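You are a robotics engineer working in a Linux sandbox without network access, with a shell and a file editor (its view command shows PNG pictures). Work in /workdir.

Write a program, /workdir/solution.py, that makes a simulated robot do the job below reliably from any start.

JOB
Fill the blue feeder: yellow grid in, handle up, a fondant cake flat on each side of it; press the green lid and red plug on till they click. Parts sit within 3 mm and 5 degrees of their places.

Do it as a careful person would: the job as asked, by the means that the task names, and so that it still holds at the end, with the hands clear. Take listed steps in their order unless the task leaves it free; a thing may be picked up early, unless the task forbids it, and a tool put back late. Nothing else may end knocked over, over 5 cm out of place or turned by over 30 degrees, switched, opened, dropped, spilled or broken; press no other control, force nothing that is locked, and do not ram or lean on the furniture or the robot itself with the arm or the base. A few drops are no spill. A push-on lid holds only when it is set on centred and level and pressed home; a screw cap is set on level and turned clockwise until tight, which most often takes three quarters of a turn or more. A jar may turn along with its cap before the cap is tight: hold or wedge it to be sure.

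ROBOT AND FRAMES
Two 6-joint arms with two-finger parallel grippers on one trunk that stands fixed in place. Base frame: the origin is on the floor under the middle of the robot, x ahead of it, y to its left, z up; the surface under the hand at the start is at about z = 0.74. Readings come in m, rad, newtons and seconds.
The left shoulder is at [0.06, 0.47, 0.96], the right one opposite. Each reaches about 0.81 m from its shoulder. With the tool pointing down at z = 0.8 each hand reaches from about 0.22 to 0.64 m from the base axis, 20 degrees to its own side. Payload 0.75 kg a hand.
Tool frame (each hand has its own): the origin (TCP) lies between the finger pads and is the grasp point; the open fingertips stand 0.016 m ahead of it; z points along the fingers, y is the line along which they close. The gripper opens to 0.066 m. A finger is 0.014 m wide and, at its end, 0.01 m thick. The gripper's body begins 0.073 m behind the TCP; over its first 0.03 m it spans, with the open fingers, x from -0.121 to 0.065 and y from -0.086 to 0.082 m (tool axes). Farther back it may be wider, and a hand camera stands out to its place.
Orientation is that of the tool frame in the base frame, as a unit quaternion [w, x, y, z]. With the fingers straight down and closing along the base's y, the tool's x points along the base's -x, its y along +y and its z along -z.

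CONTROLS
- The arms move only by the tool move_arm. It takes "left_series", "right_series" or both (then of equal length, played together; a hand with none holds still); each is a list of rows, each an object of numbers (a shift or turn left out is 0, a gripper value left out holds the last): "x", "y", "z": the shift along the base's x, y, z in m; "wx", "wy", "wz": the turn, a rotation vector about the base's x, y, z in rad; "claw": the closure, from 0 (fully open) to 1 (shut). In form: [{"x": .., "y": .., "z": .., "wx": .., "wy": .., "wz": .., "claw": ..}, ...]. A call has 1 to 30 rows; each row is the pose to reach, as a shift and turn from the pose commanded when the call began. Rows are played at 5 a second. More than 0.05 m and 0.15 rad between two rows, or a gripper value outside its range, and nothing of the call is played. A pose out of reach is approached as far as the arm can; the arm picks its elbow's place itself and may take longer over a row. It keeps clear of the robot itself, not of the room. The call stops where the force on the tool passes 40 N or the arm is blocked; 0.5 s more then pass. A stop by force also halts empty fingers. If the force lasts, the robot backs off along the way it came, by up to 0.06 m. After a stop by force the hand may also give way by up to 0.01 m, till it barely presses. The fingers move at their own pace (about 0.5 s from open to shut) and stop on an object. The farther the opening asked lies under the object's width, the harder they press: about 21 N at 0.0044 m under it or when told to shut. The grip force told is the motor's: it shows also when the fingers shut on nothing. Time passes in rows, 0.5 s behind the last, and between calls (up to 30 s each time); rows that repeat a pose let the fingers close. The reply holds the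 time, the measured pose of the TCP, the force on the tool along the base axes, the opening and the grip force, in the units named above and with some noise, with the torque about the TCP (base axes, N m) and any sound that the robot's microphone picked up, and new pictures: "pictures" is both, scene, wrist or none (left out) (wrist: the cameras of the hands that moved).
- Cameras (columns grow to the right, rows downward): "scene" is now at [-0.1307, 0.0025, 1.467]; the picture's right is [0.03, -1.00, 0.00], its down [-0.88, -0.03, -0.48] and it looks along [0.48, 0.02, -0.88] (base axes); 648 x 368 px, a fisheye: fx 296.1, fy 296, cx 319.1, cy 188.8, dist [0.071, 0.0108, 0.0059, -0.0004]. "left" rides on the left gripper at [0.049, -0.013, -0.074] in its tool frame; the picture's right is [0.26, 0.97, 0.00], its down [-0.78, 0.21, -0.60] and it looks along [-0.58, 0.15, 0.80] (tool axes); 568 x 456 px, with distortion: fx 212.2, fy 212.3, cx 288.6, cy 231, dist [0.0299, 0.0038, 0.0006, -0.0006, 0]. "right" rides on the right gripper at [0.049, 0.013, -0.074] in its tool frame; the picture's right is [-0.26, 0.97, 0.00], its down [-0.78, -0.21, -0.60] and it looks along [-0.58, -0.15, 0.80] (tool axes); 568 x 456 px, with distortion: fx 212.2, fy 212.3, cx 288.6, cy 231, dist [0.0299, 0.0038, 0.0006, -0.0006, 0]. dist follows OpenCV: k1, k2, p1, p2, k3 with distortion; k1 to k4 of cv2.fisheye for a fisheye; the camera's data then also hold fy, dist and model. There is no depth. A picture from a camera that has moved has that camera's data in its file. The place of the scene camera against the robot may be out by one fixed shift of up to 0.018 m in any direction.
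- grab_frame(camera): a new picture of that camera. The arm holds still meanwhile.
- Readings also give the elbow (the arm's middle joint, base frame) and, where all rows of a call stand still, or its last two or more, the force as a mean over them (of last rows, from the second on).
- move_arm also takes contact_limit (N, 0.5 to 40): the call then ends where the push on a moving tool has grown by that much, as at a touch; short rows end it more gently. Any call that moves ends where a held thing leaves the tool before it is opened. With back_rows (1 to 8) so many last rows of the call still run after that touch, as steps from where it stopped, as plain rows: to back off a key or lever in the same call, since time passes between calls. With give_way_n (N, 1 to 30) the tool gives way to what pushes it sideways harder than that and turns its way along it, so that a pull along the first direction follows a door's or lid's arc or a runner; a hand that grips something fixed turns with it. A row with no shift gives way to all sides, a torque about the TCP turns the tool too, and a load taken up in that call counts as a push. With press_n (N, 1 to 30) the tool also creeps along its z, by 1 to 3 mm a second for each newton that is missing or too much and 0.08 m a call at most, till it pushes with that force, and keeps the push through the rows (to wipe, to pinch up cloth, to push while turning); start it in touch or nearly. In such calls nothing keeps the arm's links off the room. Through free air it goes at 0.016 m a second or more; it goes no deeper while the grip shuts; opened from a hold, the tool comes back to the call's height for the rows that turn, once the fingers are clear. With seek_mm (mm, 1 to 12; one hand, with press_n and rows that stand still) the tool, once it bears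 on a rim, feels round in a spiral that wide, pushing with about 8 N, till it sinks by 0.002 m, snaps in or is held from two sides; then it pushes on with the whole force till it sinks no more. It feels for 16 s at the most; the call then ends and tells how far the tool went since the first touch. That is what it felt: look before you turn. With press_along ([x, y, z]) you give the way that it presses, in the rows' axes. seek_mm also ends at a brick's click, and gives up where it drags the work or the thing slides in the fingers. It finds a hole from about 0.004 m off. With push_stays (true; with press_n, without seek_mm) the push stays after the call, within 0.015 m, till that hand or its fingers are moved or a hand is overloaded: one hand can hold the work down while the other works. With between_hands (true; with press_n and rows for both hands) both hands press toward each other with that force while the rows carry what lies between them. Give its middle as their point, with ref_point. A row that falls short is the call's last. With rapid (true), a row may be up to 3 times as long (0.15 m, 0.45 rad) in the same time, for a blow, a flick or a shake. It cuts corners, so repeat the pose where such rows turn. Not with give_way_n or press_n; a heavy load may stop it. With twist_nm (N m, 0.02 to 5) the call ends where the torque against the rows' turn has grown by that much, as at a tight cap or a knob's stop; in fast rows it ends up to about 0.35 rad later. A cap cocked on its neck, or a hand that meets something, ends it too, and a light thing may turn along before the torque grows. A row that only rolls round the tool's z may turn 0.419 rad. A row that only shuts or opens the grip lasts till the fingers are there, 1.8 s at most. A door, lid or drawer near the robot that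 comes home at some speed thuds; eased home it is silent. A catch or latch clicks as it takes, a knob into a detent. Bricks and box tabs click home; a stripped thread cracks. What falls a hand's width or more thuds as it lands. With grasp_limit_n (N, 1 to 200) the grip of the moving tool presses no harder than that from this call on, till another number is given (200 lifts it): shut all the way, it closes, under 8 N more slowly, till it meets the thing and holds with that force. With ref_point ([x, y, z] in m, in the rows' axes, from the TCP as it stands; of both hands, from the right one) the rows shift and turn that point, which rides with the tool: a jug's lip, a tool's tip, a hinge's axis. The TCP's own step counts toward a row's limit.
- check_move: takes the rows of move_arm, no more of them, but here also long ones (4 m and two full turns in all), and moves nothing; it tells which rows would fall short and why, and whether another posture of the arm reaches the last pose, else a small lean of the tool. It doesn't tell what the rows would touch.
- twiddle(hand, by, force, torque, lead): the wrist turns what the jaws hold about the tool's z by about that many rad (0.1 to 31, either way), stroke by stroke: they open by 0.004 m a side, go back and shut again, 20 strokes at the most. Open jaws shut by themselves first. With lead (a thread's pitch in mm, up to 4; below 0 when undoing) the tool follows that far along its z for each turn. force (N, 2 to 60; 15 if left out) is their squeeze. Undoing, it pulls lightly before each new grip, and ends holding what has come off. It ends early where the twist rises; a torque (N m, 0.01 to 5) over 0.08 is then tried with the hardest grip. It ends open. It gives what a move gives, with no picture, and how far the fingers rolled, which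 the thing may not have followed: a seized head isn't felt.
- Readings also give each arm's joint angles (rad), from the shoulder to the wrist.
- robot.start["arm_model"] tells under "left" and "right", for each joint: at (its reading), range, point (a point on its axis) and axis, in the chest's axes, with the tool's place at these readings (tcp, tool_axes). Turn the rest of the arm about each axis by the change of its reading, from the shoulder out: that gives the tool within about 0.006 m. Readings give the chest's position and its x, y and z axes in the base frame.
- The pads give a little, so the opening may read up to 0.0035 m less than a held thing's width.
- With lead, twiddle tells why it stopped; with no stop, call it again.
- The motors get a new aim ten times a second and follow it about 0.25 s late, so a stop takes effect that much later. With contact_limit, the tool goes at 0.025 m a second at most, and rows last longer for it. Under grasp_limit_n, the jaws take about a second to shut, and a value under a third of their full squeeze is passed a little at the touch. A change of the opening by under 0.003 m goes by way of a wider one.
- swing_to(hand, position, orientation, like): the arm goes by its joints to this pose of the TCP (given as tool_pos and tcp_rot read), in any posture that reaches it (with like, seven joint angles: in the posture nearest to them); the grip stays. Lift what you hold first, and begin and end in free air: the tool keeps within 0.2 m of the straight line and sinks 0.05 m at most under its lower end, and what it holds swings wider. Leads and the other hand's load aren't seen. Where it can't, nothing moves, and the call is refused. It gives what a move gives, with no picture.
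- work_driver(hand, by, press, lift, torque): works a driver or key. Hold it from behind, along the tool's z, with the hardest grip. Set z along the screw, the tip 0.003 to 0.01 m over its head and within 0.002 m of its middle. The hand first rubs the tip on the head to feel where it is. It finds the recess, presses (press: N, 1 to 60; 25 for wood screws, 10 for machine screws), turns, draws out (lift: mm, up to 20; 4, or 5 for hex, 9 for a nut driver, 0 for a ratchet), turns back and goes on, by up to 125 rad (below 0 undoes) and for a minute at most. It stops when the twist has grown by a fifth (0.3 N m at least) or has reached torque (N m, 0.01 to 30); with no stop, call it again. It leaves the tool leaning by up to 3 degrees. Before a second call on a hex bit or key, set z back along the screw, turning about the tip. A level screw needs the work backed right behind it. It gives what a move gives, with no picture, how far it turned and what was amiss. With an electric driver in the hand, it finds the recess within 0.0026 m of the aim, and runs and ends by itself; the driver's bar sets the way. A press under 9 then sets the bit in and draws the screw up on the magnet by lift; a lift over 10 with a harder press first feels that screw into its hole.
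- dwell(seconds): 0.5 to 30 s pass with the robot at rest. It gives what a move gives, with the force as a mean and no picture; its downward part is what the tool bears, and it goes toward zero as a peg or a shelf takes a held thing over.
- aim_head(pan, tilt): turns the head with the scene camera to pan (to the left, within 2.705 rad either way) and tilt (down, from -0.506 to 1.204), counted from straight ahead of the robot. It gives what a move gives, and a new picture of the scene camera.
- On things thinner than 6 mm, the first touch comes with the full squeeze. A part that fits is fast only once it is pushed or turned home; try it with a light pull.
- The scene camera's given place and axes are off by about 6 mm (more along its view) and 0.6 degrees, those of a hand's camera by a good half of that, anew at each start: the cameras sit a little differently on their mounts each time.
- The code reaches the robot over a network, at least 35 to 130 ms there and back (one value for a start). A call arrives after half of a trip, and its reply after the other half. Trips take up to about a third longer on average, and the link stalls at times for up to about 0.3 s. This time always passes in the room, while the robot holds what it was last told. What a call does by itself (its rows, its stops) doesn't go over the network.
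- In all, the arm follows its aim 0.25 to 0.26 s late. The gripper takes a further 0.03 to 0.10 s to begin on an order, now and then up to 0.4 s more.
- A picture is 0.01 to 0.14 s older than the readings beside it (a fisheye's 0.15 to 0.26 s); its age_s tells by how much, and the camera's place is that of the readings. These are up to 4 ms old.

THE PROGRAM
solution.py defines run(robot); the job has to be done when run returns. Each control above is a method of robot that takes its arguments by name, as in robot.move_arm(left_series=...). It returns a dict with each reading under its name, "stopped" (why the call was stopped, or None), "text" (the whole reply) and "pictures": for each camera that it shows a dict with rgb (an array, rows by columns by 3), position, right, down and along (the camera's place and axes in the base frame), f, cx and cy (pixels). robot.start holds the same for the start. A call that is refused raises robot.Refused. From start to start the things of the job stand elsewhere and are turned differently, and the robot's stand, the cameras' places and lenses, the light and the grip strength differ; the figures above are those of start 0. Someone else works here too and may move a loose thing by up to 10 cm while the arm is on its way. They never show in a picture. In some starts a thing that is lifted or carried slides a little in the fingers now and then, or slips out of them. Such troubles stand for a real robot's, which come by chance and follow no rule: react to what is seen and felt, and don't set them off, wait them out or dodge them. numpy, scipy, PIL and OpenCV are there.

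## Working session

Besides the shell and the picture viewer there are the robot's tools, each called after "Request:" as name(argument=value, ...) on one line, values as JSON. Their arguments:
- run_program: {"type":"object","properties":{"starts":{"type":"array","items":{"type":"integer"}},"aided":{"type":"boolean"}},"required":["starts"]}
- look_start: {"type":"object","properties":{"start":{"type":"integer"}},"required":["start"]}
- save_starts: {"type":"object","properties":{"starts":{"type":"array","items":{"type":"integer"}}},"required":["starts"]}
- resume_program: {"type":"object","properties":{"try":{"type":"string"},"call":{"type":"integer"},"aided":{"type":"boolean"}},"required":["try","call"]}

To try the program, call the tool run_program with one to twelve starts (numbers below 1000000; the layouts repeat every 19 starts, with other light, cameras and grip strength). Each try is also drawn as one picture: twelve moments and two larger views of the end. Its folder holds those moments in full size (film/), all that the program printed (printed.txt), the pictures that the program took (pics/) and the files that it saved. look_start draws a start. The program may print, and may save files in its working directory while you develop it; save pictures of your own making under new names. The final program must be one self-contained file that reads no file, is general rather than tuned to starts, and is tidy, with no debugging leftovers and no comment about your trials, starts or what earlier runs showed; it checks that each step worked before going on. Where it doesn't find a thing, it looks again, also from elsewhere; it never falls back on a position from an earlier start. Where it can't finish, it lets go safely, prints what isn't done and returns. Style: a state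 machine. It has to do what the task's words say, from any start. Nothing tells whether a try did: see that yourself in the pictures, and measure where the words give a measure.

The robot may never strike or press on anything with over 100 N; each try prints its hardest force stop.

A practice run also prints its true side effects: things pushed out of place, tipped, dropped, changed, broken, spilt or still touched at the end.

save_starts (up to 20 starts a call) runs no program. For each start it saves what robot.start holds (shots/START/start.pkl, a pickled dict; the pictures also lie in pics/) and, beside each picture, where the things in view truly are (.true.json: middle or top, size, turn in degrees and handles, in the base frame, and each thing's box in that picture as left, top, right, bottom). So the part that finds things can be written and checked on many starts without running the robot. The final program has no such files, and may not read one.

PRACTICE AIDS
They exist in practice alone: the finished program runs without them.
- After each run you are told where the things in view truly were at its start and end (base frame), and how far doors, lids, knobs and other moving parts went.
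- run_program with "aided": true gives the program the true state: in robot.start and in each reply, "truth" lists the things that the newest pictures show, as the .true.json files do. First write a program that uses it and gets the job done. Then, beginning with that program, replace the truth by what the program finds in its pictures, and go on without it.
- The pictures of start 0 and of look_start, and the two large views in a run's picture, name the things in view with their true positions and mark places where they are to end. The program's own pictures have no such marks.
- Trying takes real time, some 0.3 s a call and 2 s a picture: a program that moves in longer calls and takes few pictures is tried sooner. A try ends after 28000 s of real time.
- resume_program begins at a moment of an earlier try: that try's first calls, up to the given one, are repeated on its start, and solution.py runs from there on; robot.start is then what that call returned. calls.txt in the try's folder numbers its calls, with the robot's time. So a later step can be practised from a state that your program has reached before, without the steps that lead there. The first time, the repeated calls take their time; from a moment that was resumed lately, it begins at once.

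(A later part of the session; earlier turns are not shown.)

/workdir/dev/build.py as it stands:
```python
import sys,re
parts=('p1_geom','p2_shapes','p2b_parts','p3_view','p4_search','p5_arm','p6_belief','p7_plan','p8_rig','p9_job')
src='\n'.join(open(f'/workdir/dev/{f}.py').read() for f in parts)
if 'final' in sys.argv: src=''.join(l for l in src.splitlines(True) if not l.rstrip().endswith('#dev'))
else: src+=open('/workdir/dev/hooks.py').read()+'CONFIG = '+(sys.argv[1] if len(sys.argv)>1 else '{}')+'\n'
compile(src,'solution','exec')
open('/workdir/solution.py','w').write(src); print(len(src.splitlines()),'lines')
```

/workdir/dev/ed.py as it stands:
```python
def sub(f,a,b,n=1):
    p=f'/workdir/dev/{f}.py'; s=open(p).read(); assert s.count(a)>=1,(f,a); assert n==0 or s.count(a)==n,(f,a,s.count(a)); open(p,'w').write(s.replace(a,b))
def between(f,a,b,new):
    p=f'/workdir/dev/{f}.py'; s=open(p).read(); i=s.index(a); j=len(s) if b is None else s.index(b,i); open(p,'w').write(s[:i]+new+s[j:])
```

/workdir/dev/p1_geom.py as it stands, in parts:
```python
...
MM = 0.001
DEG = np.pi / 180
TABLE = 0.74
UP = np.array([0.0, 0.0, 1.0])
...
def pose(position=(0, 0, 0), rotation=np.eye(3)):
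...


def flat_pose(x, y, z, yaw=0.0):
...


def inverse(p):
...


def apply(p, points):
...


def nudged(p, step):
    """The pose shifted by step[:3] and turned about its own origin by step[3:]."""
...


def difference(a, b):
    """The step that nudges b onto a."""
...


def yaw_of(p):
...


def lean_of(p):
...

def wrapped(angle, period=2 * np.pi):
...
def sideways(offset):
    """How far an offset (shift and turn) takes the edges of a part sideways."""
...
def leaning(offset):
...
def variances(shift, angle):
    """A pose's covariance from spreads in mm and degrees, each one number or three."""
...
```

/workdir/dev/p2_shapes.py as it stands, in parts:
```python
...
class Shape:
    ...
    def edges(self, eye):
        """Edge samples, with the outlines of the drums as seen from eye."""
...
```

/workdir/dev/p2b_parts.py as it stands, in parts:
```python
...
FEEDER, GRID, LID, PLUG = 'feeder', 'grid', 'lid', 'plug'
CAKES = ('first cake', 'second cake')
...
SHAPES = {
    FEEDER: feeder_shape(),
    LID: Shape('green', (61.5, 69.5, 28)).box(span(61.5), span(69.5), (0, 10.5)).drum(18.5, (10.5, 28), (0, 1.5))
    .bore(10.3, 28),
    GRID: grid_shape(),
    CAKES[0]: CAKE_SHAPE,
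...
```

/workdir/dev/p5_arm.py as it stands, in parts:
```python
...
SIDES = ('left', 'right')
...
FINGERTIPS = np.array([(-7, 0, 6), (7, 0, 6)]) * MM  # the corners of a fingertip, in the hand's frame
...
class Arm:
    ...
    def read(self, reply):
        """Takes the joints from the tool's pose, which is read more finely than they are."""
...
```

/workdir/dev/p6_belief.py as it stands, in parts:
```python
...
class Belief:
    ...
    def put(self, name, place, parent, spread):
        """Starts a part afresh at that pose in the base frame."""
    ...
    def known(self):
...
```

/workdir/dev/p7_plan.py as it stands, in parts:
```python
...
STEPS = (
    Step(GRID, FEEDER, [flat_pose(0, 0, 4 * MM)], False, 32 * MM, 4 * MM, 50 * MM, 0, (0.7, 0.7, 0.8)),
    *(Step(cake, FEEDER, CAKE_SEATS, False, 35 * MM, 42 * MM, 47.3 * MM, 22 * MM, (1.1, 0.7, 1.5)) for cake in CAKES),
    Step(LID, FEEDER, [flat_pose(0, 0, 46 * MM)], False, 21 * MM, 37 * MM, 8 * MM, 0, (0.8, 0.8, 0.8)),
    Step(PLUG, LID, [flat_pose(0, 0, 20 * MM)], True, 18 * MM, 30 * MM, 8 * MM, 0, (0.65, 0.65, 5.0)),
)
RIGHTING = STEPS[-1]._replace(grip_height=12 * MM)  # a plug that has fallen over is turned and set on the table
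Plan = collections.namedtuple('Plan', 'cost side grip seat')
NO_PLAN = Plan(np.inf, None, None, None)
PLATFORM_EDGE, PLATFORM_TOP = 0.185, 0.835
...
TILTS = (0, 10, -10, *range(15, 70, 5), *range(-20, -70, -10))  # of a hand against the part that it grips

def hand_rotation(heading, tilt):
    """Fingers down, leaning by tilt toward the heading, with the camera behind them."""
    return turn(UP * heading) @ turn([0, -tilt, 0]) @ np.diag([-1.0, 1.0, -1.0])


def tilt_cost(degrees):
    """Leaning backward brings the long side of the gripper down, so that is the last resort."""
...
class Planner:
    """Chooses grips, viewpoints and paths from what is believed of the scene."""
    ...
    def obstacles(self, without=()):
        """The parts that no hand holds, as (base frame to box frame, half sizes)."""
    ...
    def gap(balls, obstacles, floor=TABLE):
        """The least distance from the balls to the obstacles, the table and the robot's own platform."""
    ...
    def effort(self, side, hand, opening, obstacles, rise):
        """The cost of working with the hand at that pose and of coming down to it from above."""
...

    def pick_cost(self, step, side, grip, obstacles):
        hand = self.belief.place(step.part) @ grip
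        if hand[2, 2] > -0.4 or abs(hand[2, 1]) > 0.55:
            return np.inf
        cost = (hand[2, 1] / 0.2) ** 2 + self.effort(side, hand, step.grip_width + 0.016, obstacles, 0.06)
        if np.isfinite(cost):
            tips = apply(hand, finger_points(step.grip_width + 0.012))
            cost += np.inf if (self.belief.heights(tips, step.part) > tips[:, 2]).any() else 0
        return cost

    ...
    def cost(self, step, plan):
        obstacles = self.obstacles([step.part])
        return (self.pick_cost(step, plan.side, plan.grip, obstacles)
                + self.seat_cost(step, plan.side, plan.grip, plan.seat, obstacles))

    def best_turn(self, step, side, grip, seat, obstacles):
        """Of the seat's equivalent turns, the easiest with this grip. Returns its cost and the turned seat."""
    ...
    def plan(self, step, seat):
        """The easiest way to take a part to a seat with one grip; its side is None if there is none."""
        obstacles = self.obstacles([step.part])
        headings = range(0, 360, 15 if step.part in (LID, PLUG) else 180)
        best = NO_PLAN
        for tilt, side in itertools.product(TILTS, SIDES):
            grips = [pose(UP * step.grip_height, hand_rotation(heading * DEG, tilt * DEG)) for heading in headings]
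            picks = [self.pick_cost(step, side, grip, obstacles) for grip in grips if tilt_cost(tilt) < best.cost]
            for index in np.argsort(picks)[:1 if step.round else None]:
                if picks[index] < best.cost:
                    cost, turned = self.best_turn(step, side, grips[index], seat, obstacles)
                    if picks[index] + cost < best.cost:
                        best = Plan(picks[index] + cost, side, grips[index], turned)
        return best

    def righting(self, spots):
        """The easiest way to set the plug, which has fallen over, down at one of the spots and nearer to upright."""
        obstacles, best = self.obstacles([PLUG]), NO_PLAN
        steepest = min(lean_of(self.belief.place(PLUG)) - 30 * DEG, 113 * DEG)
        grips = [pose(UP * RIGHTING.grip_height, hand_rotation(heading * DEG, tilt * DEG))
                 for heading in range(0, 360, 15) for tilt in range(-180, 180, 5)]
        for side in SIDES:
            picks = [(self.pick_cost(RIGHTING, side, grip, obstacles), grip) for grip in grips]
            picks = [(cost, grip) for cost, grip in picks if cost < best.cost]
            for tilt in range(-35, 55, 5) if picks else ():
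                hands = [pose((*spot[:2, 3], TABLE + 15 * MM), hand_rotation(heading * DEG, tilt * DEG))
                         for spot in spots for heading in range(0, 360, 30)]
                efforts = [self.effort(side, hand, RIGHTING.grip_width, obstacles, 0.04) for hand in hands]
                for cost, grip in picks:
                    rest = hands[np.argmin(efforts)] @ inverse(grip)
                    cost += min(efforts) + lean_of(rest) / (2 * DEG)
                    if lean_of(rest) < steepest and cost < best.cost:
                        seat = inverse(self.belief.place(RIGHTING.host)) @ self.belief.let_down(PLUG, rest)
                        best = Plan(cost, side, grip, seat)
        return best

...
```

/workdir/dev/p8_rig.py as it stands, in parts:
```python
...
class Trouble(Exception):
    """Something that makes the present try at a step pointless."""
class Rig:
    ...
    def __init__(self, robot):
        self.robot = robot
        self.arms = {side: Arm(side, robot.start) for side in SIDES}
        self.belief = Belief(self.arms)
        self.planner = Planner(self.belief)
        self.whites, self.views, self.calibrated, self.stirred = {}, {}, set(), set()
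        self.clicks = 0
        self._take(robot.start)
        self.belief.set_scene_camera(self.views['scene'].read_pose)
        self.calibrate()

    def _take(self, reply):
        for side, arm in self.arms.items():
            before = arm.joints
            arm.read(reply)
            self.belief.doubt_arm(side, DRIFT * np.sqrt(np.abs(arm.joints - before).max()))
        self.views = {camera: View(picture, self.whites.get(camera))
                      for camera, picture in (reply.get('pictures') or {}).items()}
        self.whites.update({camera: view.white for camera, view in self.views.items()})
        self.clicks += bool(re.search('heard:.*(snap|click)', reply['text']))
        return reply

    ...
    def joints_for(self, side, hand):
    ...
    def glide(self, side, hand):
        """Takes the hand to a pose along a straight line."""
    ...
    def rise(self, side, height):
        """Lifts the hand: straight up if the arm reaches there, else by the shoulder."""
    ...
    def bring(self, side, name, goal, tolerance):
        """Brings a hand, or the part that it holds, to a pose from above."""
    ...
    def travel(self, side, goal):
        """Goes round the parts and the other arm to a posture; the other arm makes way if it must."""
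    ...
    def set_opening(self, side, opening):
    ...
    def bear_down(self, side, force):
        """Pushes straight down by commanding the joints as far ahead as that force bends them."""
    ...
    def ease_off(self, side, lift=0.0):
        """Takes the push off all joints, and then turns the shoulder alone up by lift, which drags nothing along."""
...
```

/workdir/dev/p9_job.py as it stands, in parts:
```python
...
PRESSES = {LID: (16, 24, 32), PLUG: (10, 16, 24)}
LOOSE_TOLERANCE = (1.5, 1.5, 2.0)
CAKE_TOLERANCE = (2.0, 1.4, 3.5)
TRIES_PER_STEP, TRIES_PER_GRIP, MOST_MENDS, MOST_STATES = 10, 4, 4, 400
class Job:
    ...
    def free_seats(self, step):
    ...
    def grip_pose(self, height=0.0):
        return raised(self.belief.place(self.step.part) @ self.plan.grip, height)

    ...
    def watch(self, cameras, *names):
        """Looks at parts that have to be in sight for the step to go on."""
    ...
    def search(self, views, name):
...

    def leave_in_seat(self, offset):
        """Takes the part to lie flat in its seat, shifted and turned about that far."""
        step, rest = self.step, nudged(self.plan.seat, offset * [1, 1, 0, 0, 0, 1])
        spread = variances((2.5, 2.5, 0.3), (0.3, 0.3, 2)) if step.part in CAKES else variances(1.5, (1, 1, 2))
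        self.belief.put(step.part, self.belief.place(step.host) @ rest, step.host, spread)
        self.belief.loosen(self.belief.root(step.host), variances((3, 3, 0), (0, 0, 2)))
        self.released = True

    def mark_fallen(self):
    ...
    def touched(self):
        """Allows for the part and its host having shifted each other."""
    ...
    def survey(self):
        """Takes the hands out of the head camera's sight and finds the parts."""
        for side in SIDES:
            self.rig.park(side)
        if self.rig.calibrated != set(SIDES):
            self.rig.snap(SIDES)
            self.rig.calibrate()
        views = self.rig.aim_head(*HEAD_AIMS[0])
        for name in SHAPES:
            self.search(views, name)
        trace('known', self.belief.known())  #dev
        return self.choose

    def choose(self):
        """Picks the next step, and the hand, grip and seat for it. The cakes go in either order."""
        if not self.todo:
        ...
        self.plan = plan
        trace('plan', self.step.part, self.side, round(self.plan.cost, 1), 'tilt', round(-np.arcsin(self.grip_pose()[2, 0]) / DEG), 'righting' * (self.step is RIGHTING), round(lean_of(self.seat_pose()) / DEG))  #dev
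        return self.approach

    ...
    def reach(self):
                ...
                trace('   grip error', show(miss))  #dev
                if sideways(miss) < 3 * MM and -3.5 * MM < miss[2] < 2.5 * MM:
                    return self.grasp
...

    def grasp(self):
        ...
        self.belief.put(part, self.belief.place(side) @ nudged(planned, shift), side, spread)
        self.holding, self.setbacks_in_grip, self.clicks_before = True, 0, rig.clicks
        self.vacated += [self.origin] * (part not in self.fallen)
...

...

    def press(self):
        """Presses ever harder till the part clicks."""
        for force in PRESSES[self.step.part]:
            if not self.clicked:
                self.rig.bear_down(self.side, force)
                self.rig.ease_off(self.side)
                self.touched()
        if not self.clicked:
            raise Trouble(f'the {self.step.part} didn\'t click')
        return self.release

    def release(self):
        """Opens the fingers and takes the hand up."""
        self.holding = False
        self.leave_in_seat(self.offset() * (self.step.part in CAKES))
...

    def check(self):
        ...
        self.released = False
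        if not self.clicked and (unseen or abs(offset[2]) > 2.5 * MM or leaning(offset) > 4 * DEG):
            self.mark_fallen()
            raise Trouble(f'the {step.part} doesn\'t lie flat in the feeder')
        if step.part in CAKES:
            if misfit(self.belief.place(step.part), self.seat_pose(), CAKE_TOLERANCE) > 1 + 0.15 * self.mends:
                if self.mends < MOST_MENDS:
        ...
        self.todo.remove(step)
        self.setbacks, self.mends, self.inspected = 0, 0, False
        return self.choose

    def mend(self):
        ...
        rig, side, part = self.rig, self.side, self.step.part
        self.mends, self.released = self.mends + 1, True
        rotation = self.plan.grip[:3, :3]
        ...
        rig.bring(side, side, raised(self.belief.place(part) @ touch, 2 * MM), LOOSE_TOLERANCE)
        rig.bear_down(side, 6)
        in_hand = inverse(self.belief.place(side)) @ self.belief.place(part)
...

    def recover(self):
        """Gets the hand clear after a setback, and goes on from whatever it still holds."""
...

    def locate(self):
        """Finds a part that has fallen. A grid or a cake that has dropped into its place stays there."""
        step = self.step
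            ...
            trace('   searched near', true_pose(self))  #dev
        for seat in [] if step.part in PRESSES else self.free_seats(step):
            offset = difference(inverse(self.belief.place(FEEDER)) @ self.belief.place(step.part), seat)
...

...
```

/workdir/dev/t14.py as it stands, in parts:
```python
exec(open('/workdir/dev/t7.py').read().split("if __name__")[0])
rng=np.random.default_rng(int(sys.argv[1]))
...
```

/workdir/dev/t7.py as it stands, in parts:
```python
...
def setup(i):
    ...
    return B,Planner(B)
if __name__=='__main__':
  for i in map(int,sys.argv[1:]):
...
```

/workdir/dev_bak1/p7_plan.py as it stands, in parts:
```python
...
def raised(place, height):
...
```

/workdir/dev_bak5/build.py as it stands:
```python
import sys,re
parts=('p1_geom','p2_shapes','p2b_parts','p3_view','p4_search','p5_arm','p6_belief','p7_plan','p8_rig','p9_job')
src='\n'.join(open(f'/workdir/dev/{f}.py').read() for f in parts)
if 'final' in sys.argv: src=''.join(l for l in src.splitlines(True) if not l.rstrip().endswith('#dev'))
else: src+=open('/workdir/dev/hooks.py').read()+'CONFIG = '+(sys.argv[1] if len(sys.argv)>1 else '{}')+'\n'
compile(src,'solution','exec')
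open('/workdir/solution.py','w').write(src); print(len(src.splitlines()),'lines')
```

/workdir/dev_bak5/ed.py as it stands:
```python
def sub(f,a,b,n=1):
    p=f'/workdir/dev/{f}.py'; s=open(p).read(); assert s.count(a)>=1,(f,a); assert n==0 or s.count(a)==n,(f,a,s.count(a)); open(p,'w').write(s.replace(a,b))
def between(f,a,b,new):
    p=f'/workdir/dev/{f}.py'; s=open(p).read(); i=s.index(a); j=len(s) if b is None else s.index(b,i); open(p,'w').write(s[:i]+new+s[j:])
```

```bash
cd /workdir; cat > /tmp/e.py <<'EOF'
exec(open('/workdir/dev/ed.py').read())
# plug grip, sounds
sub('p7_plan',"True, 18 * MM, 30 * MM","True, 20 * MM, 30 * MM")
sub('p8_rig',"""        self.clicks += bool(re.search('heard:.*(snap|click)', reply['text']))
""","""        heard = ' '.join(re.findall('heard:(.*)', reply['text']))
        self.clicks += len(re.findall('snap|click', heard)) - heard.count('pop')
""")
sub('p8_rig',"        self.clicks = 0\n","        self.clicks = 0  # how many parts were heard to click home and not to pop loose again\n")
sub('p9_job',"-3.5 * MM < miss[2] < 2.5 * MM","(-2.5 if self.step.round else -3.5) * MM < miss[2] < 2.5 * MM")
sub('p9_job',"self.holding, self.setbacks_in_grip, self.clicks_before = True, 0, rig.clicks","self.holding, self.setbacks_in_grip, self.mends = True, 0, 0")
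between('p9_job',"    def press(self):","    def release(self):",'''    def press(self):
        self.press_home()
        return self.release

''')
sub('p9_job',"    def leave_in_seat(self, offset):",'''    def press_home(self):
        """Presses ever harder till the part clicks."""
        for force in PRESSES[self.step.part]:
            if not self.clicked:
                self.rig.bear_down(self.side, force)
                self.rig.ease_off(self.side)
                self.touched()

    def set_fingertips_on_part(self):
        """Brings the empty, half shut fingers down on top of a part that lies in its seat."""
        rig, side, part = self.rig, self.side, self.step.part
        self.released, rotation = True, self.plan.grip[:3, :3]
        tips = FINGERTIPS @ rotation.T
        touch = pose(UP * SHAPES[part].height - tips[tips[:, 2].argmin()], rotation)
        rig.set_opening(side, self.step.grip_width - 25 * MM)
        above = raised(self.belief.place(part) @ touch, 0.025)
        if sideways(difference(self.belief.place(side), above)) > 0.03:
            rig.travel(side, rig.joints_for(side, raised(above, 0.03)))
        rig.glide(side, above)
        self.watch(self.eyes, self.step.host)
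        rig.bring(side, side, raised(self.belief.place(part) @ touch, 2 * MM), LOOSE_TOLERANCE)

    def leave_in_seat(self, offset):''')
between('p9_job',"        if not self.clicked and (unseen or abs(offset[2])","        if step.part in CAKES:\n            if misfit",'''        if not self.clicked:
            proud = 3.5 * MM if step.part in PRESSES else 2.5 * MM
            if unseen or abs(offset[2]) > proud or leaning(offset) > 4 * DEG:
                self.mark_fallen()
                raise Trouble(f'the {step.part} doesn\\'t lie flat in its place')
            if step.part in PRESSES and self.mends < MOST_MENDS:
                return self.tamp
            if step.part in PRESSES:
                self.mark_fallen()
                raise Trouble(f'the {step.part} won\\'t click')
''')
sub('p9_job',"self.setbacks, self.mends, self.inspected = 0, 0, False","self.setbacks, self.mends, self.inspected, self.clicks_before = 0, 0, False, rig.clicks")
between('p9_job',"        self.mends, self.released = self.mends + 1, True","        rig.bear_down(side, 6)",'''        self.mends += 1
        self.set_fingertips_on_part()
''')
sub('p9_job',"    def recover(self):",'''    def tamp(self):
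        """Presses on top of a part that hasn't clicked home in the grip, or has popped loose again."""
        self.mends += 2
        self.set_fingertips_on_part()
        self.press_home()
        self.rig.rise(self.side, 0.03)
        return self.check

    def recover(self):''')
between('p9_job',"        for seat in [] if step.part in PRESSES","        return self.choose\n\n    def set_down",'''        level, height, distance = (3 * DEG, 4 * MM, 3 * MM) if step.part in PRESSES else (8 * DEG, 8 * MM, 0.02)
        for seat in self.free_seats(step) if self.mends < MOST_MENDS and step.part in self.belief.known() else []:
            place = inverse(self.belief.place(step.host)) @ self.belief.place(step.part)
            offset = difference(place, seat)
            if self.clicked or lean_of(place) < level and abs(offset[2]) < height and np.hypot(*offset[:2]) < distance:
                seat = self.planner.best_turn(step, self.side, self.plan.grip, seat, self.planner.obstacles())[1]
                self.plan = self.plan._replace(seat=seat)
                spin = wrapped(yaw_of(place) - yaw_of(seat), np.pi)
                self.leave_in_seat(np.r_[offset[:5], spin] * (step.part not in PRESSES))
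                return self.check
''')
sub('p9_job',"A grid or a cake that has dropped into its place stays there.","If it has dropped into its place, it stays there.")
sub('p9_job',"CAKE_TOLERANCE = (2.0, 1.4, 3.5)","CAKE_TOLERANCE = (1.7, 1.4, 3.5)")
# leaning picks
sub('p7_plan',"'cost side grip seat')","'cost side pick grip seat')  # the part lines up with the pads from pick to grip")
sub('p7_plan',"Plan(np.inf, None, None, None)","Plan(np.inf, None, None, None, None)")
sub('p7_plan',"best = Plan(cost, side, grip, seat)","best = Plan(cost, side, grip, grip, seat)")
sub('p7_plan',"self.pick_cost(step, plan.side, plan.grip, obstacles)","self.pick_cost(step, plan.side, plan.pick, obstacles)")
sub('p7_plan',"""    def pick_cost(self, step, side, grip, obstacles):
        hand = self.belief.place(step.part) @ grip
""","""    def pick_cost(self, step, side, pick, obstacles):
        hand = self.belief.place(step.part) @ pick
""")
sub('p7_plan',"""        cost = (hand[2, 1] / 0.2) ** 2 + self.effort(""","""        cost = (hand[2, 1] / 0.2) ** 2 + (pick[2, 1] / 0.05) ** 2
        cost += self.effort(""")
between('p7_plan',"        headings = range(0, 360, 15 if step.part","    def righting(",'''        ways = [(heading, 0) for heading in range(0, 360, 15)] if step.part in (LID, PLUG) else \\
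            list(itertools.product((0, 180), SKEWS))
        best = NO_PLAN
        for tilt, side in itertools.product(TILTS, SIDES):
            grips = [pose(UP * step.grip_height, hand_rotation(heading * DEG, tilt * DEG)) for heading, _ in ways]
            picks = [nudged(grip, np.eye(6)[3] * skew * DEG) for grip, (_, skew) in zip(grips, ways)]
            costs = [self.pick_cost(step, side, pick, obstacles) for pick in picks if tilt_cost(tilt) < best.cost]
            for index in np.argsort(costs)[:1 if step.round else None]:
                if costs[index] < best.cost:
                    cost, turned = self.best_turn(step, side, grips[index], seat, obstacles)
                    if costs[index] + cost < best.cost:
                        best = Plan(costs[index] + cost, side, picks[index], grips[index], turned)
        return best

''')
sub('p7_plan',"\n\ndef hand_rotation(","SKEWS = (0, 6, -6, 12, -12)  # the same, sideways, for a part at the edge of the arm's reach\n\n\ndef hand_rotation(")
sub('p9_job',"return raised(self.belief.place(self.step.part) @ self.plan.grip, height)","return raised(self.belief.place(self.step.part) @ self.plan.pick, height)")
sub('p9_job',"'righting' * (self.step is RIGHTING),","'skew', round(np.arcsin(self.plan.pick[2, 1]) / DEG), 'righting' * (self.step is RIGHTING),")
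EOF
python3 /tmp/e.py; sed -n 1,22p dev/p7_plan.py
cat > dev/t15.py <<'EOF'
exec(open('/workdir/dev/t7.py').read().split("if __name__")[0])
# planner coverage with one part moved by up to 10 cm
rng=np.random.default_rng(int(sys.argv[1]))
def clash(B,n):
    a=apply(B.place(n),SHAPES[n].edges(np.zeros(3))[:,:3])
    return Planner.gap(np.c_[a,np.zeros(len(a))],Planner(B).obstacles([n]),0)<.012
for i in map(int,sys.argv[2:]):
  for n in SHAPES:
    B,P=setup(i); p0=B.place(n)
    while 1:
        a=rng.uniform(0,6.28); d=rng.uniform(.04,.1)
        B.put(n,flat_pose(p0[0,3]+d*np.cos(a),p0[1,3]+d*np.sin(a),TABLE,yaw_of(p0)+rng.uniform(-.3,.3)),None,variances(1,1))
        if not clash(B,n): break
    out=f'{i} {n[:5]} {B.place(n)[:2,3]}: '; worst=0
    for sts in ([STEPS[0]],STEPS[1:3],[STEPS[3]],[STEPS[4]]):
        ways=[[(P.plan(st,s),st,s) for st,s in zip(sts,ss)] for ss in itertools.permutations(sts[0].seats)] if n in (FEEDER,*[s.part for s in sts]) else [[(Plan(0,'-',np.eye(4),0,0),st,s) for st,s in zip(sts,sts[0].seats)]]
        for p,st,s in min(ways,key=lambda w:sum(min(e[0].cost,1e3) for e in w)):
            if p.side!='-': out+=f'| {st.part[:4]} {p.cost:.0f} '+(f's{np.arcsin(p.pick[2,1])/DEG:.0f} ' if p.side and abs(p.pick[2,1])>.01 else '')
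            worst=max(worst,p.cost); B.put(st.part,B.place(st.host)@s,st.host,variances(1,1))
    print(out,'<<<' if worst>30 else '',flush=True)
EOF
(python3 dev/t15.py 0 0 1 2 3 4 5 6 7 8 9 > /tmp/a.txt & python3 dev/t15.py 1 10 11 12 13 14 15 16 17 18 > /tmp/b.txt; wait); cat /tmp/a.txt /tmp/b.txt | grep -E "<<<| s-?[0-9]"; cat /tmp/a.txt /tmp/b.txt | wc -l
```

```text
# ------------------------------------------------------------------ planning

Step = collections.namedtuple('Step', 'part host seats round grip_height grip_width entry drop tolerance')
CAKE_SEATS = [flat_pose(0, side * 31.5 * MM, 6.7 * MM) for side in (-1, 1)]
STEPS = (
    Step(GRID, FEEDER, [flat_pose(0, 0, 4 * MM)], False, 32 * MM, 4 * MM, 50 * MM, 0, (0.7, 0.7, 0.8)),
    *(Step(cake, FEEDER, CAKE_SEATS, False, 35 * MM, 42 * MM, 47.3 * MM, 22 * MM, (1.1, 0.7, 1.5)) for cake in CAKES),
    Step(LID, FEEDER, [flat_pose(0, 0, 46 * MM)], False, 21 * MM, 37 * MM, 8 * MM, 0, (0.8, 0.8, 0.8)),
    Step(PLUG, LID, [flat_pose(0, 0, 20 * MM)], True, 20 * MM, 30 * MM, 8 * MM, 0, (0.65, 0.65, 5.0)),
)
RIGHTING = STEPS[-1]._replace(grip_height=12 * MM)  # a plug that has fallen over is turned and set on the table
Plan = collections.namedtuple('Plan', 'cost side pick grip seat')  # the part lines up with the pads from pick to grip
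NO_PLAN = Plan(np.inf, None, None, None, None)
PLATFORM_EDGE, PLATFORM_TOP = 0.185, 0.835
BACK_OF_BENCH, BACK_HEIGHT = 0.68, 1.0
CLUTTER_HEIGHT = 0.022
FOLDED = np.array([-0.2, 1.8])  # the shoulder and the elbow of an arm that is drawn in
TILTS = (0, 10, -10, *range(15, 70, 5), *range(-20, -70, -10))  # of a hand against the part that it grips
SKEWS = (0, 6, -6, 12, -12)  # the same, sideways, for a part at the edge of the arm's reach


1 feede [0.56 0.1 ]: | grid 11 | firs 10 | seco 2 | lid 14 | plug 36  <<<
2 feede [0.58 0.02]: | grid inf | firs 13 | seco inf | lid 19 | plug 14  <<<
2 grid [0.65 0.19]: | grid inf  <<<
8 feede [0.55 0.1 ]: | grid 11 | firs 23 s6 | seco 2 | lid 27 | plug 28  
8 first [0.66 0.36]: | firs 27 s-6 | seco 2  
8 secon [0.45 0.41]: | firs 11 s6 | seco 15  
15 feede [ 0.46 -0.11]: | grid 14 | firs 25 s-6 | seco 20 | lid 0 | plug 0  
15 first [0.25 0.19]: | firs 21 s6 | seco 6  
114
```

```bash
cd /workdir && python3 dev/build.py && wc -l solution.py dev/p*.py && cat dev/p9_job.py
```

```text
2001 lines
  2001 solution.py
   102 dev/p1_geom.py
   107 dev/p2_shapes.py
    32 dev/p2b_parts.py
   238 dev/p3_view.py
    51 dev/p4_search.py
   115 dev/p5_arm.py
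   301 dev/p6_belief.py
   238 dev/p7_plan.py
   194 dev/p8_rig.py
   509 dev/p9_job.py
  3888 total

# ------------------------------------------------------------------ the job

HEAD_AIMS = ((0.05, 0.95), (0.5, 0.85), (-0.4, 0.85))
RIM = 54 * MM
PRESSES = {LID: (16, 24, 32), PLUG: (10, 16, 24)}
LOOSE_TOLERANCE = (1.5, 1.5, 2.0)
CAKE_TOLERANCE = (1.7, 1.4, 3.5)
TRIES_PER_STEP, TRIES_PER_GRIP, MOST_MENDS, MOST_STATES = 10, 4, 4, 400


class Job:
    """The state machine. Each state is a method that returns the next state, or None at the end."""

    def __init__(self, robot):
        self.rig, self.refusal = Rig(robot), robot.Refused
        self.belief, self.planner = self.rig.belief, self.rig.planner
        self.todo, self.seats, self.flaws, self.fallen = list(STEPS), {}, [], set()
        self.step = self.plan = self.origin = None
        self.holding = self.released = self.inspected = False
        self.eyes, self.vacated = [], []
        self.setbacks = self.setbacks_in_grip = self.clicks_before = self.mends = 0

    def run(self):
        state = self.survey
        state = getattr(self, getattr(self, 'resume', 'survey'))  #dev
        for count in itertools.count():
            trace('==', state.__name__, self.step.part if self.step else '')  #dev
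            checkpoint(self, state)  #dev
            try:
                state = self.give_up() if count == MOST_STATES else state()
            except (Trouble, self.refusal) as trouble:
                print(f'{state.__name__}: {trouble}')
                trace('TROUBLE', trouble)  #dev
                self.setbacks += 1
                self.setbacks_in_grip += 1
                state = self.recover if self.setbacks < TRIES_PER_STEP else self.give_up
            if state is None:
                break
        undone = self.flaws + [f'the {step.part} is not in its place' for step in self.todo]
        print('Not done: ' + '; '.join(undone) if undone else 'The feeder is filled and shut.')

    # -- where things are and should be

    @property
    def side(self):
        return self.plan.side

    @property
    def clicked(self):
        return self.step.part in PRESSES and self.rig.clicks > self.clicks_before

    def free_seats(self, step):
        return [seat for seat in step.seats
                if not any(np.allclose(seat[:3, 3], taken[:3, 3]) for taken in self.seats.values())]

    def grip_pose(self, height=0.0):
        return raised(self.belief.place(self.step.part) @ self.plan.pick, height)

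    def seat_pose(self, height=0.0):
        return raised(self.belief.place(self.step.host) @ self.plan.seat, height)

    def hand_for(self, place):
        """The pose of the hand at which the held part has that pose."""
        return place @ inverse(self.belief.values[self.step.part])

    def offset(self, height=0.0):
        """The shift and turn of the part from that far above its seat, in its host's axes."""
        in_host = inverse(self.belief.place(self.step.host)) @ self.belief.place(self.step.part)
        offset = difference(in_host, raised(self.plan.seat, height))
        offset[5] *= not self.step.round
        return offset

    def fingertips_over_rim(self):
        hand = inverse(self.belief.place(FEEDER)) @ self.belief.place(self.side)
        return apply(hand, FINGERTIPS)[:, 2].min() - RIM

    def grip_holds(self):
        opening, width = self.rig.arms[self.side].opening, self.step.grip_width
        return max(1.0 * MM, width - 4.5 * MM) < opening < width + 3 * MM

    # -- looking

    def watch(self, cameras, *names):
        """Looks at parts that have to be in sight for the step to go on."""
        if self.holding and not self.grip_holds():
            raise Trouble(f'the {self.step.part} has left the fingers')
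        unseen = self.rig.look(cameras, *names)
        for name in unseen:
            if self.belief.parents[name] not in SIDES:
                self.belief.lose(name)
        if unseen:
            raise Trouble(f'the {unseen[0]} isn\'t where it was')

    def watch_seat(self):
        self.watch(self.eyes, self.step.part, self.step.host)
        trace('   offset', show(self.offset()), 'in hand', show(difference(self.belief.values[self.step.part], inverse(self.plan.grip))), true_offset(self))  #dev

    def lookouts(self):
        """Takes pictures from ever more places, and yields the views."""
        rig = self.rig
        yield rig.snap([*SIDES, 'scene'])
        free = [side for side in SIDES if not self.belief.held_by(side)]
        for side in sorted(SIDES, key=free.__contains__, reverse=True):
            rig.park(side)
        for aim in (*HEAD_AIMS, HEAD_AIMS[0]):
            yield rig.aim_head(*aim)
        for side in free:
            sign = 1 if side == 'left' else -1
            for x, y in ((0.3, 0.4), (0.5, 0.4), (0.48, 0.15), (0.3, 0.15)):
                heading = np.arctan2(y - 0.47, x) * sign
                rig.travel(side, rig.joints_for(side, pose((x, y * sign, 0.9), hand_rotation(heading, 0))))
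                yield rig.snap([side])
            rig.park(side)

    def search(self, views, name):
        if name in self.fallen:
            seat = [self.seat_pose()] if self.step.host in self.belief.known() else []
            return self.belief.search_fallen(views, name, [self.belief.place(name), *seat])
        return any(self.belief.search(camera, view, name) for camera, view in views.items())

    def find(self, *names):
        """Searches for those of the parts whose places aren't known."""
        missing, lookouts = [name for name in names if name not in self.belief.known()], self.lookouts()
        while missing:
            views = next(lookouts, None)
            if views is None:
                self.setbacks += TRIES_PER_STEP // 2
                raise Trouble(f'the {missing[0]} is nowhere to be seen')
            missing = [name for name in missing if not self.search(views, name)]
            overlay(self.rig, list(views), names)  #dev
            trace('   searched', list(views), 'missing', missing, true_pose(self))  #dev

    def post(self, side, target, keep_clear):
        """Sets an empty hand where its camera sees the target. Returns whether there is such a place."""
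        viewpoint = self.planner.viewpoint(side, target, keep_clear)
        path = None if viewpoint is None else self.planner.route(side, viewpoint)
        if path is None:
            self.rig.park(side)
            return False
        self.rig.set_opening(side, OPEN)
        if np.abs(viewpoint - self.rig.arms[side].joints).max() > 0.03:
            self.rig.follow(side, path)
        return True

    def go_near(self, name):
        """Has the nearer hand look at a part. Returns the cameras that should see it."""
        place = self.belief.place(name)
        side = SIDES[int(place[1, 3] < 0)]
        self.rig.park(other(side))
        posted = self.post(side, place, self.planner.balls(other(side), self.rig.arms[other(side)].joints))
        return [side] * posted + ['scene']

    def post_observer(self):
        """Has the free hand look on while the part goes into its seat."""
        rig, side, step = self.rig, self.side, self.step
        postures = [rig.joints_for(side, self.hand_for(self.seat_pose(up))) for up in (step.drop, step.entry + 0.03)]
        holder = np.vstack([self.planner.balls(side, joints) for joints in (*postures, rig.arms[side].joints)])
        posted = self.post(other(side), self.seat_pose(step.entry), holder)
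        self.eyes = [other(side), 'scene', side] if posted else ['scene', side]

    # -- moving the held part

    def over_seat(self, height):
        """The pose to steer the held part to, that far above its seat. A round part keeps its turn."""
        goal = self.seat_pose(height)
        spin = difference(self.belief.place(self.step.part), goal)[5] * self.step.round
        return goal @ flat_pose(0, 0, 0, spin)

    def bring_over_seat(self, height, tolerance):
        """Steers the held part that far above its seat, and looks. Returns how far off it is, in tolerances."""
        self.rig.bring(self.side, self.step.part, self.over_seat(height), tolerance)
        self.watch_seat()
        return misfit(self.belief.place(self.step.part), self.over_seat(height), tolerance)

    def press_home(self):
        """Presses ever harder till the part clicks."""
        for force in PRESSES[self.step.part]:
            if not self.clicked:
                self.rig.bear_down(self.side, force)
                self.rig.ease_off(self.side)
                self.touched()

    def set_fingertips_on_part(self):
        """Brings the empty, half shut fingers down on top of a part that lies in its seat."""
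        rig, side, part = self.rig, self.side, self.step.part
        self.released, rotation = True, self.plan.grip[:3, :3]
        tips = FINGERTIPS @ rotation.T
        touch = pose(UP * SHAPES[part].height - tips[tips[:, 2].argmin()], rotation)
        rig.set_opening(side, self.step.grip_width - 25 * MM)
        above = raised(self.belief.place(part) @ touch, 0.025)
        if sideways(difference(self.belief.place(side), above)) > 0.03:
            rig.travel(side, rig.joints_for(side, raised(above, 0.03)))
        rig.glide(side, above)
        self.watch(self.eyes, self.step.host)
        rig.bring(side, side, raised(self.belief.place(part) @ touch, 2 * MM), LOOSE_TOLERANCE)

    def leave_in_seat(self, offset):
        """Takes the part to lie flat in its seat, shifted and turned about that far."""
        step, rest = self.step, nudged(self.plan.seat, offset * [1, 1, 0, 0, 0, 1])
        spread = variances((2.5, 2.5, 0.3), (0.3, 0.3, 2)) if step.part in CAKES else variances(1.5, (1, 1, 2))
        self.belief.put(step.part, self.belief.place(step.host) @ rest, step.host, spread)
        self.belief.loosen(self.belief.root(step.host), variances((3, 3, 0), (0, 0, 2)))
        self.released = True

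    def mark_fallen(self):
        part = self.step.part
        self.belief.put(part, self.belief.place(part), None, variances(20, 20))
        self.belief.lose(part)
        self.fallen.add(part)

    def touched(self):
        """Allows for the part and its host having shifted each other."""
        self.belief.loosen(self.belief.root(self.step.host), variances((1.5, 1.5, 0), (0, 0, 1)))
        self.belief.loosen(self.step.part, variances(0.5, 1))

    # -- states

    def survey(self):
        """Takes the hands out of the head camera's sight and finds the parts."""
        for side in SIDES:
            self.rig.park(side)
        if self.rig.calibrated != set(SIDES):
            self.rig.snap(SIDES)
            self.rig.calibrate()
        views = self.rig.aim_head(*HEAD_AIMS[0])
        for name in SHAPES:
            self.search(views, name)
        trace('known', self.belief.known())  #dev
        return self.choose

    def choose(self):
        """Picks the next step, and the hand, grip and seat for it. The cakes go in either order."""
        if not self.todo:
            return self.finish
        steps = [step for step in self.todo if step.seats is self.todo[0].seats]
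        self.find(steps[0].host, *(step.part for step in steps))
        ways = [[(self.planner.plan(step, seat), step) for step, seat in zip(steps, seats)]
                for seats in itertools.permutations(self.free_seats(steps[0]))]
        way = min(ways, key=lambda way: sum(min(plan.cost, 1e3) for plan, _ in way))
        plan, self.step = min(way, key=lambda entry: (entry[1].part not in self.fallen, entry[0].cost))
        if self.step.part == PLUG and lean_of(self.belief.place(PLUG)) > 35 * DEG and self.setbacks < TRIES_PER_STEP:
            righting = self.planner.righting(self.vacated)
            if righting.cost < plan.cost:
                plan, self.step, self.setbacks = righting, RIGHTING, self.setbacks + 1
        if plan.side is None:
            print(f'choose: no hand can take the {self.step.part} to its place')
            return self.give_up if self.inspected else self.inspect
        self.plan = plan
        trace('plan', self.step.part, self.side, round(self.plan.cost, 1), 'tilt', round(-np.arcsin(self.grip_pose()[2, 0]) / DEG), 'skew', round(np.arcsin(self.plan.pick[2, 1]) / DEG), 'righting' * (self.step is RIGHTING), round(lean_of(self.seat_pose()) / DEG))  #dev
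        return self.approach

    def inspect(self):
        """Looks from nearby at a part that seems out of reach, and at its host."""
        self.inspected = True
        for name in (self.step.part, self.step.host):
            self.watch(self.go_near(name), name)
        return self.choose

    def approach(self):
        """Goes above the part, and makes sure that it is still there and that the plan still holds."""
        rig, side, planned = self.rig, self.side, self.grip_pose()
        rig.set_opening(side, self.step.grip_width + 0.02)
        rig.travel(side, rig.joints_for(side, self.grip_pose(0.06)))
        self.watch([side], self.step.part)
        moved = sideways(difference(self.grip_pose(), planned)) > 0.03
        return self.choose if moved or self.planner.cost(self.step, self.plan) > self.plan.cost + 5 else self.reach

    def reach(self):
        """Brings the open fingers down on either side of the part."""
        rig, side, part = self.rig, self.side, self.step.part
        hover = SHAPES[part].height - self.step.grip_height + 16 * MM
        for _ in range(4):
            rig.glide(side, self.grip_pose(hover))
            self.watch([side], part)
            if sideways(difference(self.belief.place(side), self.grip_pose())) < 6 * MM:
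                rig.bring(side, side, self.grip_pose(), LOOSE_TOLERANCE)
                self.watch([side], part)
                miss = difference(self.belief.place(side), self.grip_pose())
                trace('   grip error', show(miss))  #dev
                if sideways(miss) < 3 * MM and (-2.5 if self.step.round else -3.5) * MM < miss[2] < 2.5 * MM:
                    return self.grasp
                if miss[2] > 8 * MM:
                    self.belief.lose(part)
                    raise Trouble(f'the fingers have landed on something beside the {part}')
                rig.rise(side, hover)
        raise Trouble(f'the fingers won\'t come to the {part}')

    def grasp(self):
        """Shuts the fingers, which centre the part between them, and lifts it."""
        rig, side, part = self.rig, self.side, self.step.part
        self.origin, planned = self.belief.place(part), inverse(self.plan.grip)
        rig.set_opening(side, 0)
        trace('   width', rig.arms[side].opening)  #dev
        if not self.grip_holds():
            raise Trouble(f'the fingers missed the {part}')
        shift = difference(inverse(self.belief.place(side)) @ self.origin, planned) * [1, 0, 1, 0, 1, 0]
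        spread = variances((1.5, 0.5, 1.5), (1, 2, 2.5 if part == LID else 0.7))
        self.belief.put(part, self.belief.place(side) @ nudged(planned, shift), side, spread)
        self.holding, self.setbacks_in_grip, self.mends = True, 0, 0
        self.vacated += [self.origin] * (part not in self.fallen)
        rig.rise(side, 0.03)
        self.watch([side], part)
        trace('   in hand', show(difference(self.belief.values[part], planned)))  #dev
        return self.carry

    def carry(self):
        """Takes the part above its seat, with the other hand looking on."""
        rig, side, step = self.rig, self.side, self.step
        if step is RIGHTING:
            self.origin = self.seat_pose()
            return self.set_down
        self.find(step.host)
        grip = inverse(self.belief.values[step.part])
        cost, seat = self.planner.best_turn(step, side, grip, self.plan.seat, self.planner.obstacles())
        if np.isfinite(cost):
            self.plan = self.plan._replace(seat=seat)
        elif self.setbacks_in_grip:
            return self.set_down
        self.post_observer()
        self.watch(self.eyes, step.host)
        before = rig.arms[other(side)].joints
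        rig.travel(side, rig.joints_for(side, self.hand_for(self.seat_pose(step.entry + 0.03))))
        if other(side) not in self.eyes or np.abs(rig.arms[other(side)].joints - before).max() > 0.1:
            self.post_observer()
        self.belief.loosen(step.part, variances(0.3, (0.3, 1.5, 0.3)))
        self.watch_seat()
        if sideways(self.offset()) > 0.025:
            raise Trouble(f'the {step.part} hasn\'t come above its place')
        return self.align

    def align(self):
        """Brings the part right above the rim that it has to pass."""
        step, cake = self.step, self.step.part in CAKES
        for attempt in range(6):
            off = self.bring_over_seat(step.entry + 7 * MM, LOOSE_TOLERANCE if cake else step.tolerance)
            if off < 1.4 + 0.2 * attempt and leaning(self.offset()) < 2 * DEG:
                return self.lower_cake if cake else self.lower
        raise Trouble(f'the {step.part} won\'t line up with its place')

    def lower(self):
        """Lowers the part past the rim and, unless it has caught there, all the way."""
        rig, step = self.rig, self.step
        rig.steer(self.side, step.part, self.over_seat(max(step.entry - 10 * MM, 1.5 * MM)), step.tolerance)
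        self.make_sure_below(step.entry - 2.5 * MM)
        if step.part in PRESSES:
            return self.press
        rig.glide(self.side, self.hand_for(self.seat_pose(-3 * MM)))
        self.make_sure_below(5 * MM)
        return self.release

    def make_sure_below(self, height):
        self.touched()
        self.watch_seat()
        offset = self.offset()
        if offset[2] > height or sideways(offset) > 3 * MM or leaning(offset) > 3.5 * DEG:
            raise Trouble(f'the {self.step.part} has caught on the {self.step.host}')

    def lower_cake(self):
        """The fingers don't fit in beside a cake, so it is lowered till their tips are just above the rim."""
        for attempt in range(8):
            off = self.bring_over_seat(self.offset()[2] - self.fingertips_over_rim() + 4 * MM, self.step.tolerance)
            trace('   tips', round(self.fingertips_over_rim() / MM, 1), 'off', round(off, 2))  #dev
            if off < 1.15 + 0.1 * attempt and 1.3 * MM < self.fingertips_over_rim() < 7 * MM:
                return self.release
        raise Trouble(f'the {self.step.part} won\'t come down on its place')

    def press(self):
        self.press_home()
        return self.release

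    def release(self):
        """Opens the fingers and takes the hand up."""
        self.holding = False
        self.leave_in_seat(self.offset() * (self.step.part in CAKES))
        self.rig.set_opening(self.side, self.step.grip_width + 0.016)
        self.rig.rise(self.side, 0.07 - self.step.drop)
        return self.check

    def check(self):
        """Measures how the part has come to rest."""
        rig, step = self.rig, self.step
        unseen = step.part in rig.look(self.eyes, step.host, step.part)
        if unseen:
            rig.park(self.side)
            unseen = step.part in rig.look([other(self.side), 'scene'], step.host, step.part)
        offset = self.offset()
        trace('FINAL offset', step.part, show(offset), true_offset(self))  #dev
        self.released = False
        if not self.clicked:
            proud = 3.5 * MM if step.part in PRESSES else 2.5 * MM
            if unseen or abs(offset[2]) > proud or leaning(offset) > 4 * DEG:
                self.mark_fallen()
                raise Trouble(f'the {step.part} doesn\'t lie flat in its place')
            if step.part in PRESSES and self.mends < MOST_MENDS:
                return self.tamp
            if step.part in PRESSES:
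                self.mark_fallen()
                raise Trouble(f'the {step.part} won\'t click')
        if step.part in CAKES:
            if misfit(self.belief.place(step.part), self.seat_pose(), CAKE_TOLERANCE) > 1 + 0.15 * self.mends:
                if self.mends < MOST_MENDS:
                    return self.mend
                self.flaws.append(f'the {step.part} lies off its place')
        self.seats[step.part] = self.plan.seat
        self.todo.remove(step)
        self.setbacks, self.mends, self.inspected, self.clicks_before = 0, 0, False, rig.clicks
        return self.choose

    def mend(self):
        """Slides a cake to its place with the fingertips, which hold its top better than the grid does its underside."""
        rig, side, part = self.rig, self.side, self.step.part
        self.mends += 1
        self.set_fingertips_on_part()
        rig.bear_down(side, 6)
        in_hand = inverse(self.belief.place(side)) @ self.belief.place(part)
        rig.steer(side, side, raised(self.seat_pose() @ inverse(in_hand), 0.01), (0.6, 0.5, 1.5))
        rig.ease_off(side, 0.06)
        self.leave_in_seat(np.zeros(6))
        rig.rise(side, 0.03)
        return self.check

    def tamp(self):
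        """Presses on top of a part that hasn't clicked home in the grip, or has popped loose again."""
        self.mends += 2
        self.set_fingertips_on_part()
        self.press_home()
        self.rig.rise(self.side, 0.03)
        return self.check

    def recover(self):
        """Gets the hand clear after a setback, and goes on from whatever it still holds."""
        if self.plan is None or self.step.part in self.seats:
            return self.choose
        rig, side, part = self.rig, self.side, self.step.part
        if self.holding and self.clicked:
            return self.release
        if self.holding and not self.grip_holds():
            self.holding = False
            self.mark_fallen()
        if not self.holding and rig.arms[side].opening < self.step.grip_width + 2 * MM and part not in self.fallen:
            rig.set_opening(side, self.step.grip_width + 0.012)
        underside = self.belief.place(part if self.holding else side)[2, 3]
        if underside < TABLE + 0.11:
            rig.rise(side, TABLE + 0.12 - underside)
        if not self.holding:
            return self.check if self.released else self.locate if part in self.fallen else self.choose
        self.belief.cov += self.belief.leeway(part)
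        self.watch([side], part)
        return self.carry if self.setbacks_in_grip < TRIES_PER_GRIP else self.set_down

    def locate(self):
        """Finds a part that has fallen. If it has dropped into its place, it stays there."""
        step = self.step
        self.rig.set_opening(self.side, OPEN)
        if step.host in self.belief.known():
            self.rig.look(self.eyes, step.host)
        self.find(step.host, step.part)
        if step.part == PLUG:
            cameras = self.go_near(PLUG)
            self.belief.lose(PLUG)
            self.search(self.rig.snap(cameras), PLUG)
            overlay(self.rig, cameras, [PLUG])  #dev
            trace('   searched near', true_pose(self))  #dev
        level, height, distance = (3 * DEG, 4 * MM, 3 * MM) if step.part in PRESSES else (8 * DEG, 8 * MM, 0.02)
        for seat in self.free_seats(step) if self.mends < MOST_MENDS and step.part in self.belief.known() else []:
            place = inverse(self.belief.place(step.host)) @ self.belief.place(step.part)
            offset = difference(place, seat)
            if self.clicked or lean_of(place) < level and abs(offset[2]) < height and np.hypot(*offset[:2]) < distance:
                seat = self.planner.best_turn(step, self.side, self.plan.grip, seat, self.planner.obstacles())[1]
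                self.plan = self.plan._replace(seat=seat)
                spin = wrapped(yaw_of(place) - yaw_of(seat), np.pi)
                self.leave_in_seat(np.r_[offset[:5], spin] * (step.part not in PRESSES))
                return self.check
        return self.choose

    def set_down(self):
        """Puts the held part back on the table."""
        rig, side, part = self.rig, self.side, self.step.part
        rig.travel(side, rig.joints_for(side, self.hand_for(raised(self.origin, 0.04))))
        rig.bring(side, part, self.origin, LOOSE_TOLERANCE)
        rig.ease_off(side)
        rig.set_opening(side, self.step.grip_width + 0.02)
        self.holding = False
        self.belief.put(part, self.origin, None, variances((4, 4, 0.1), (0.1, 0.1, 4)))
        rig.rise(side, 0.06)
        if part not in self.fallen:
            return self.choose
        self.mark_fallen()
        return self.locate

    def give_up(self):
        """Lets go safely."""
        try:
            if self.holding and self.clicked:
                self.release()
            elif self.holding and self.grip_holds():
                self.set_down()
            self.finish()
        except (Trouble, self.refusal) as trouble:
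            print(f'give_up: {trouble}')

    def finish(self):
        for side in sorted(SIDES, key=lambda side: self.plan is not None and side != self.side):
            self.rig.park(side)


def run(robot):
    Job(robot).run()
```

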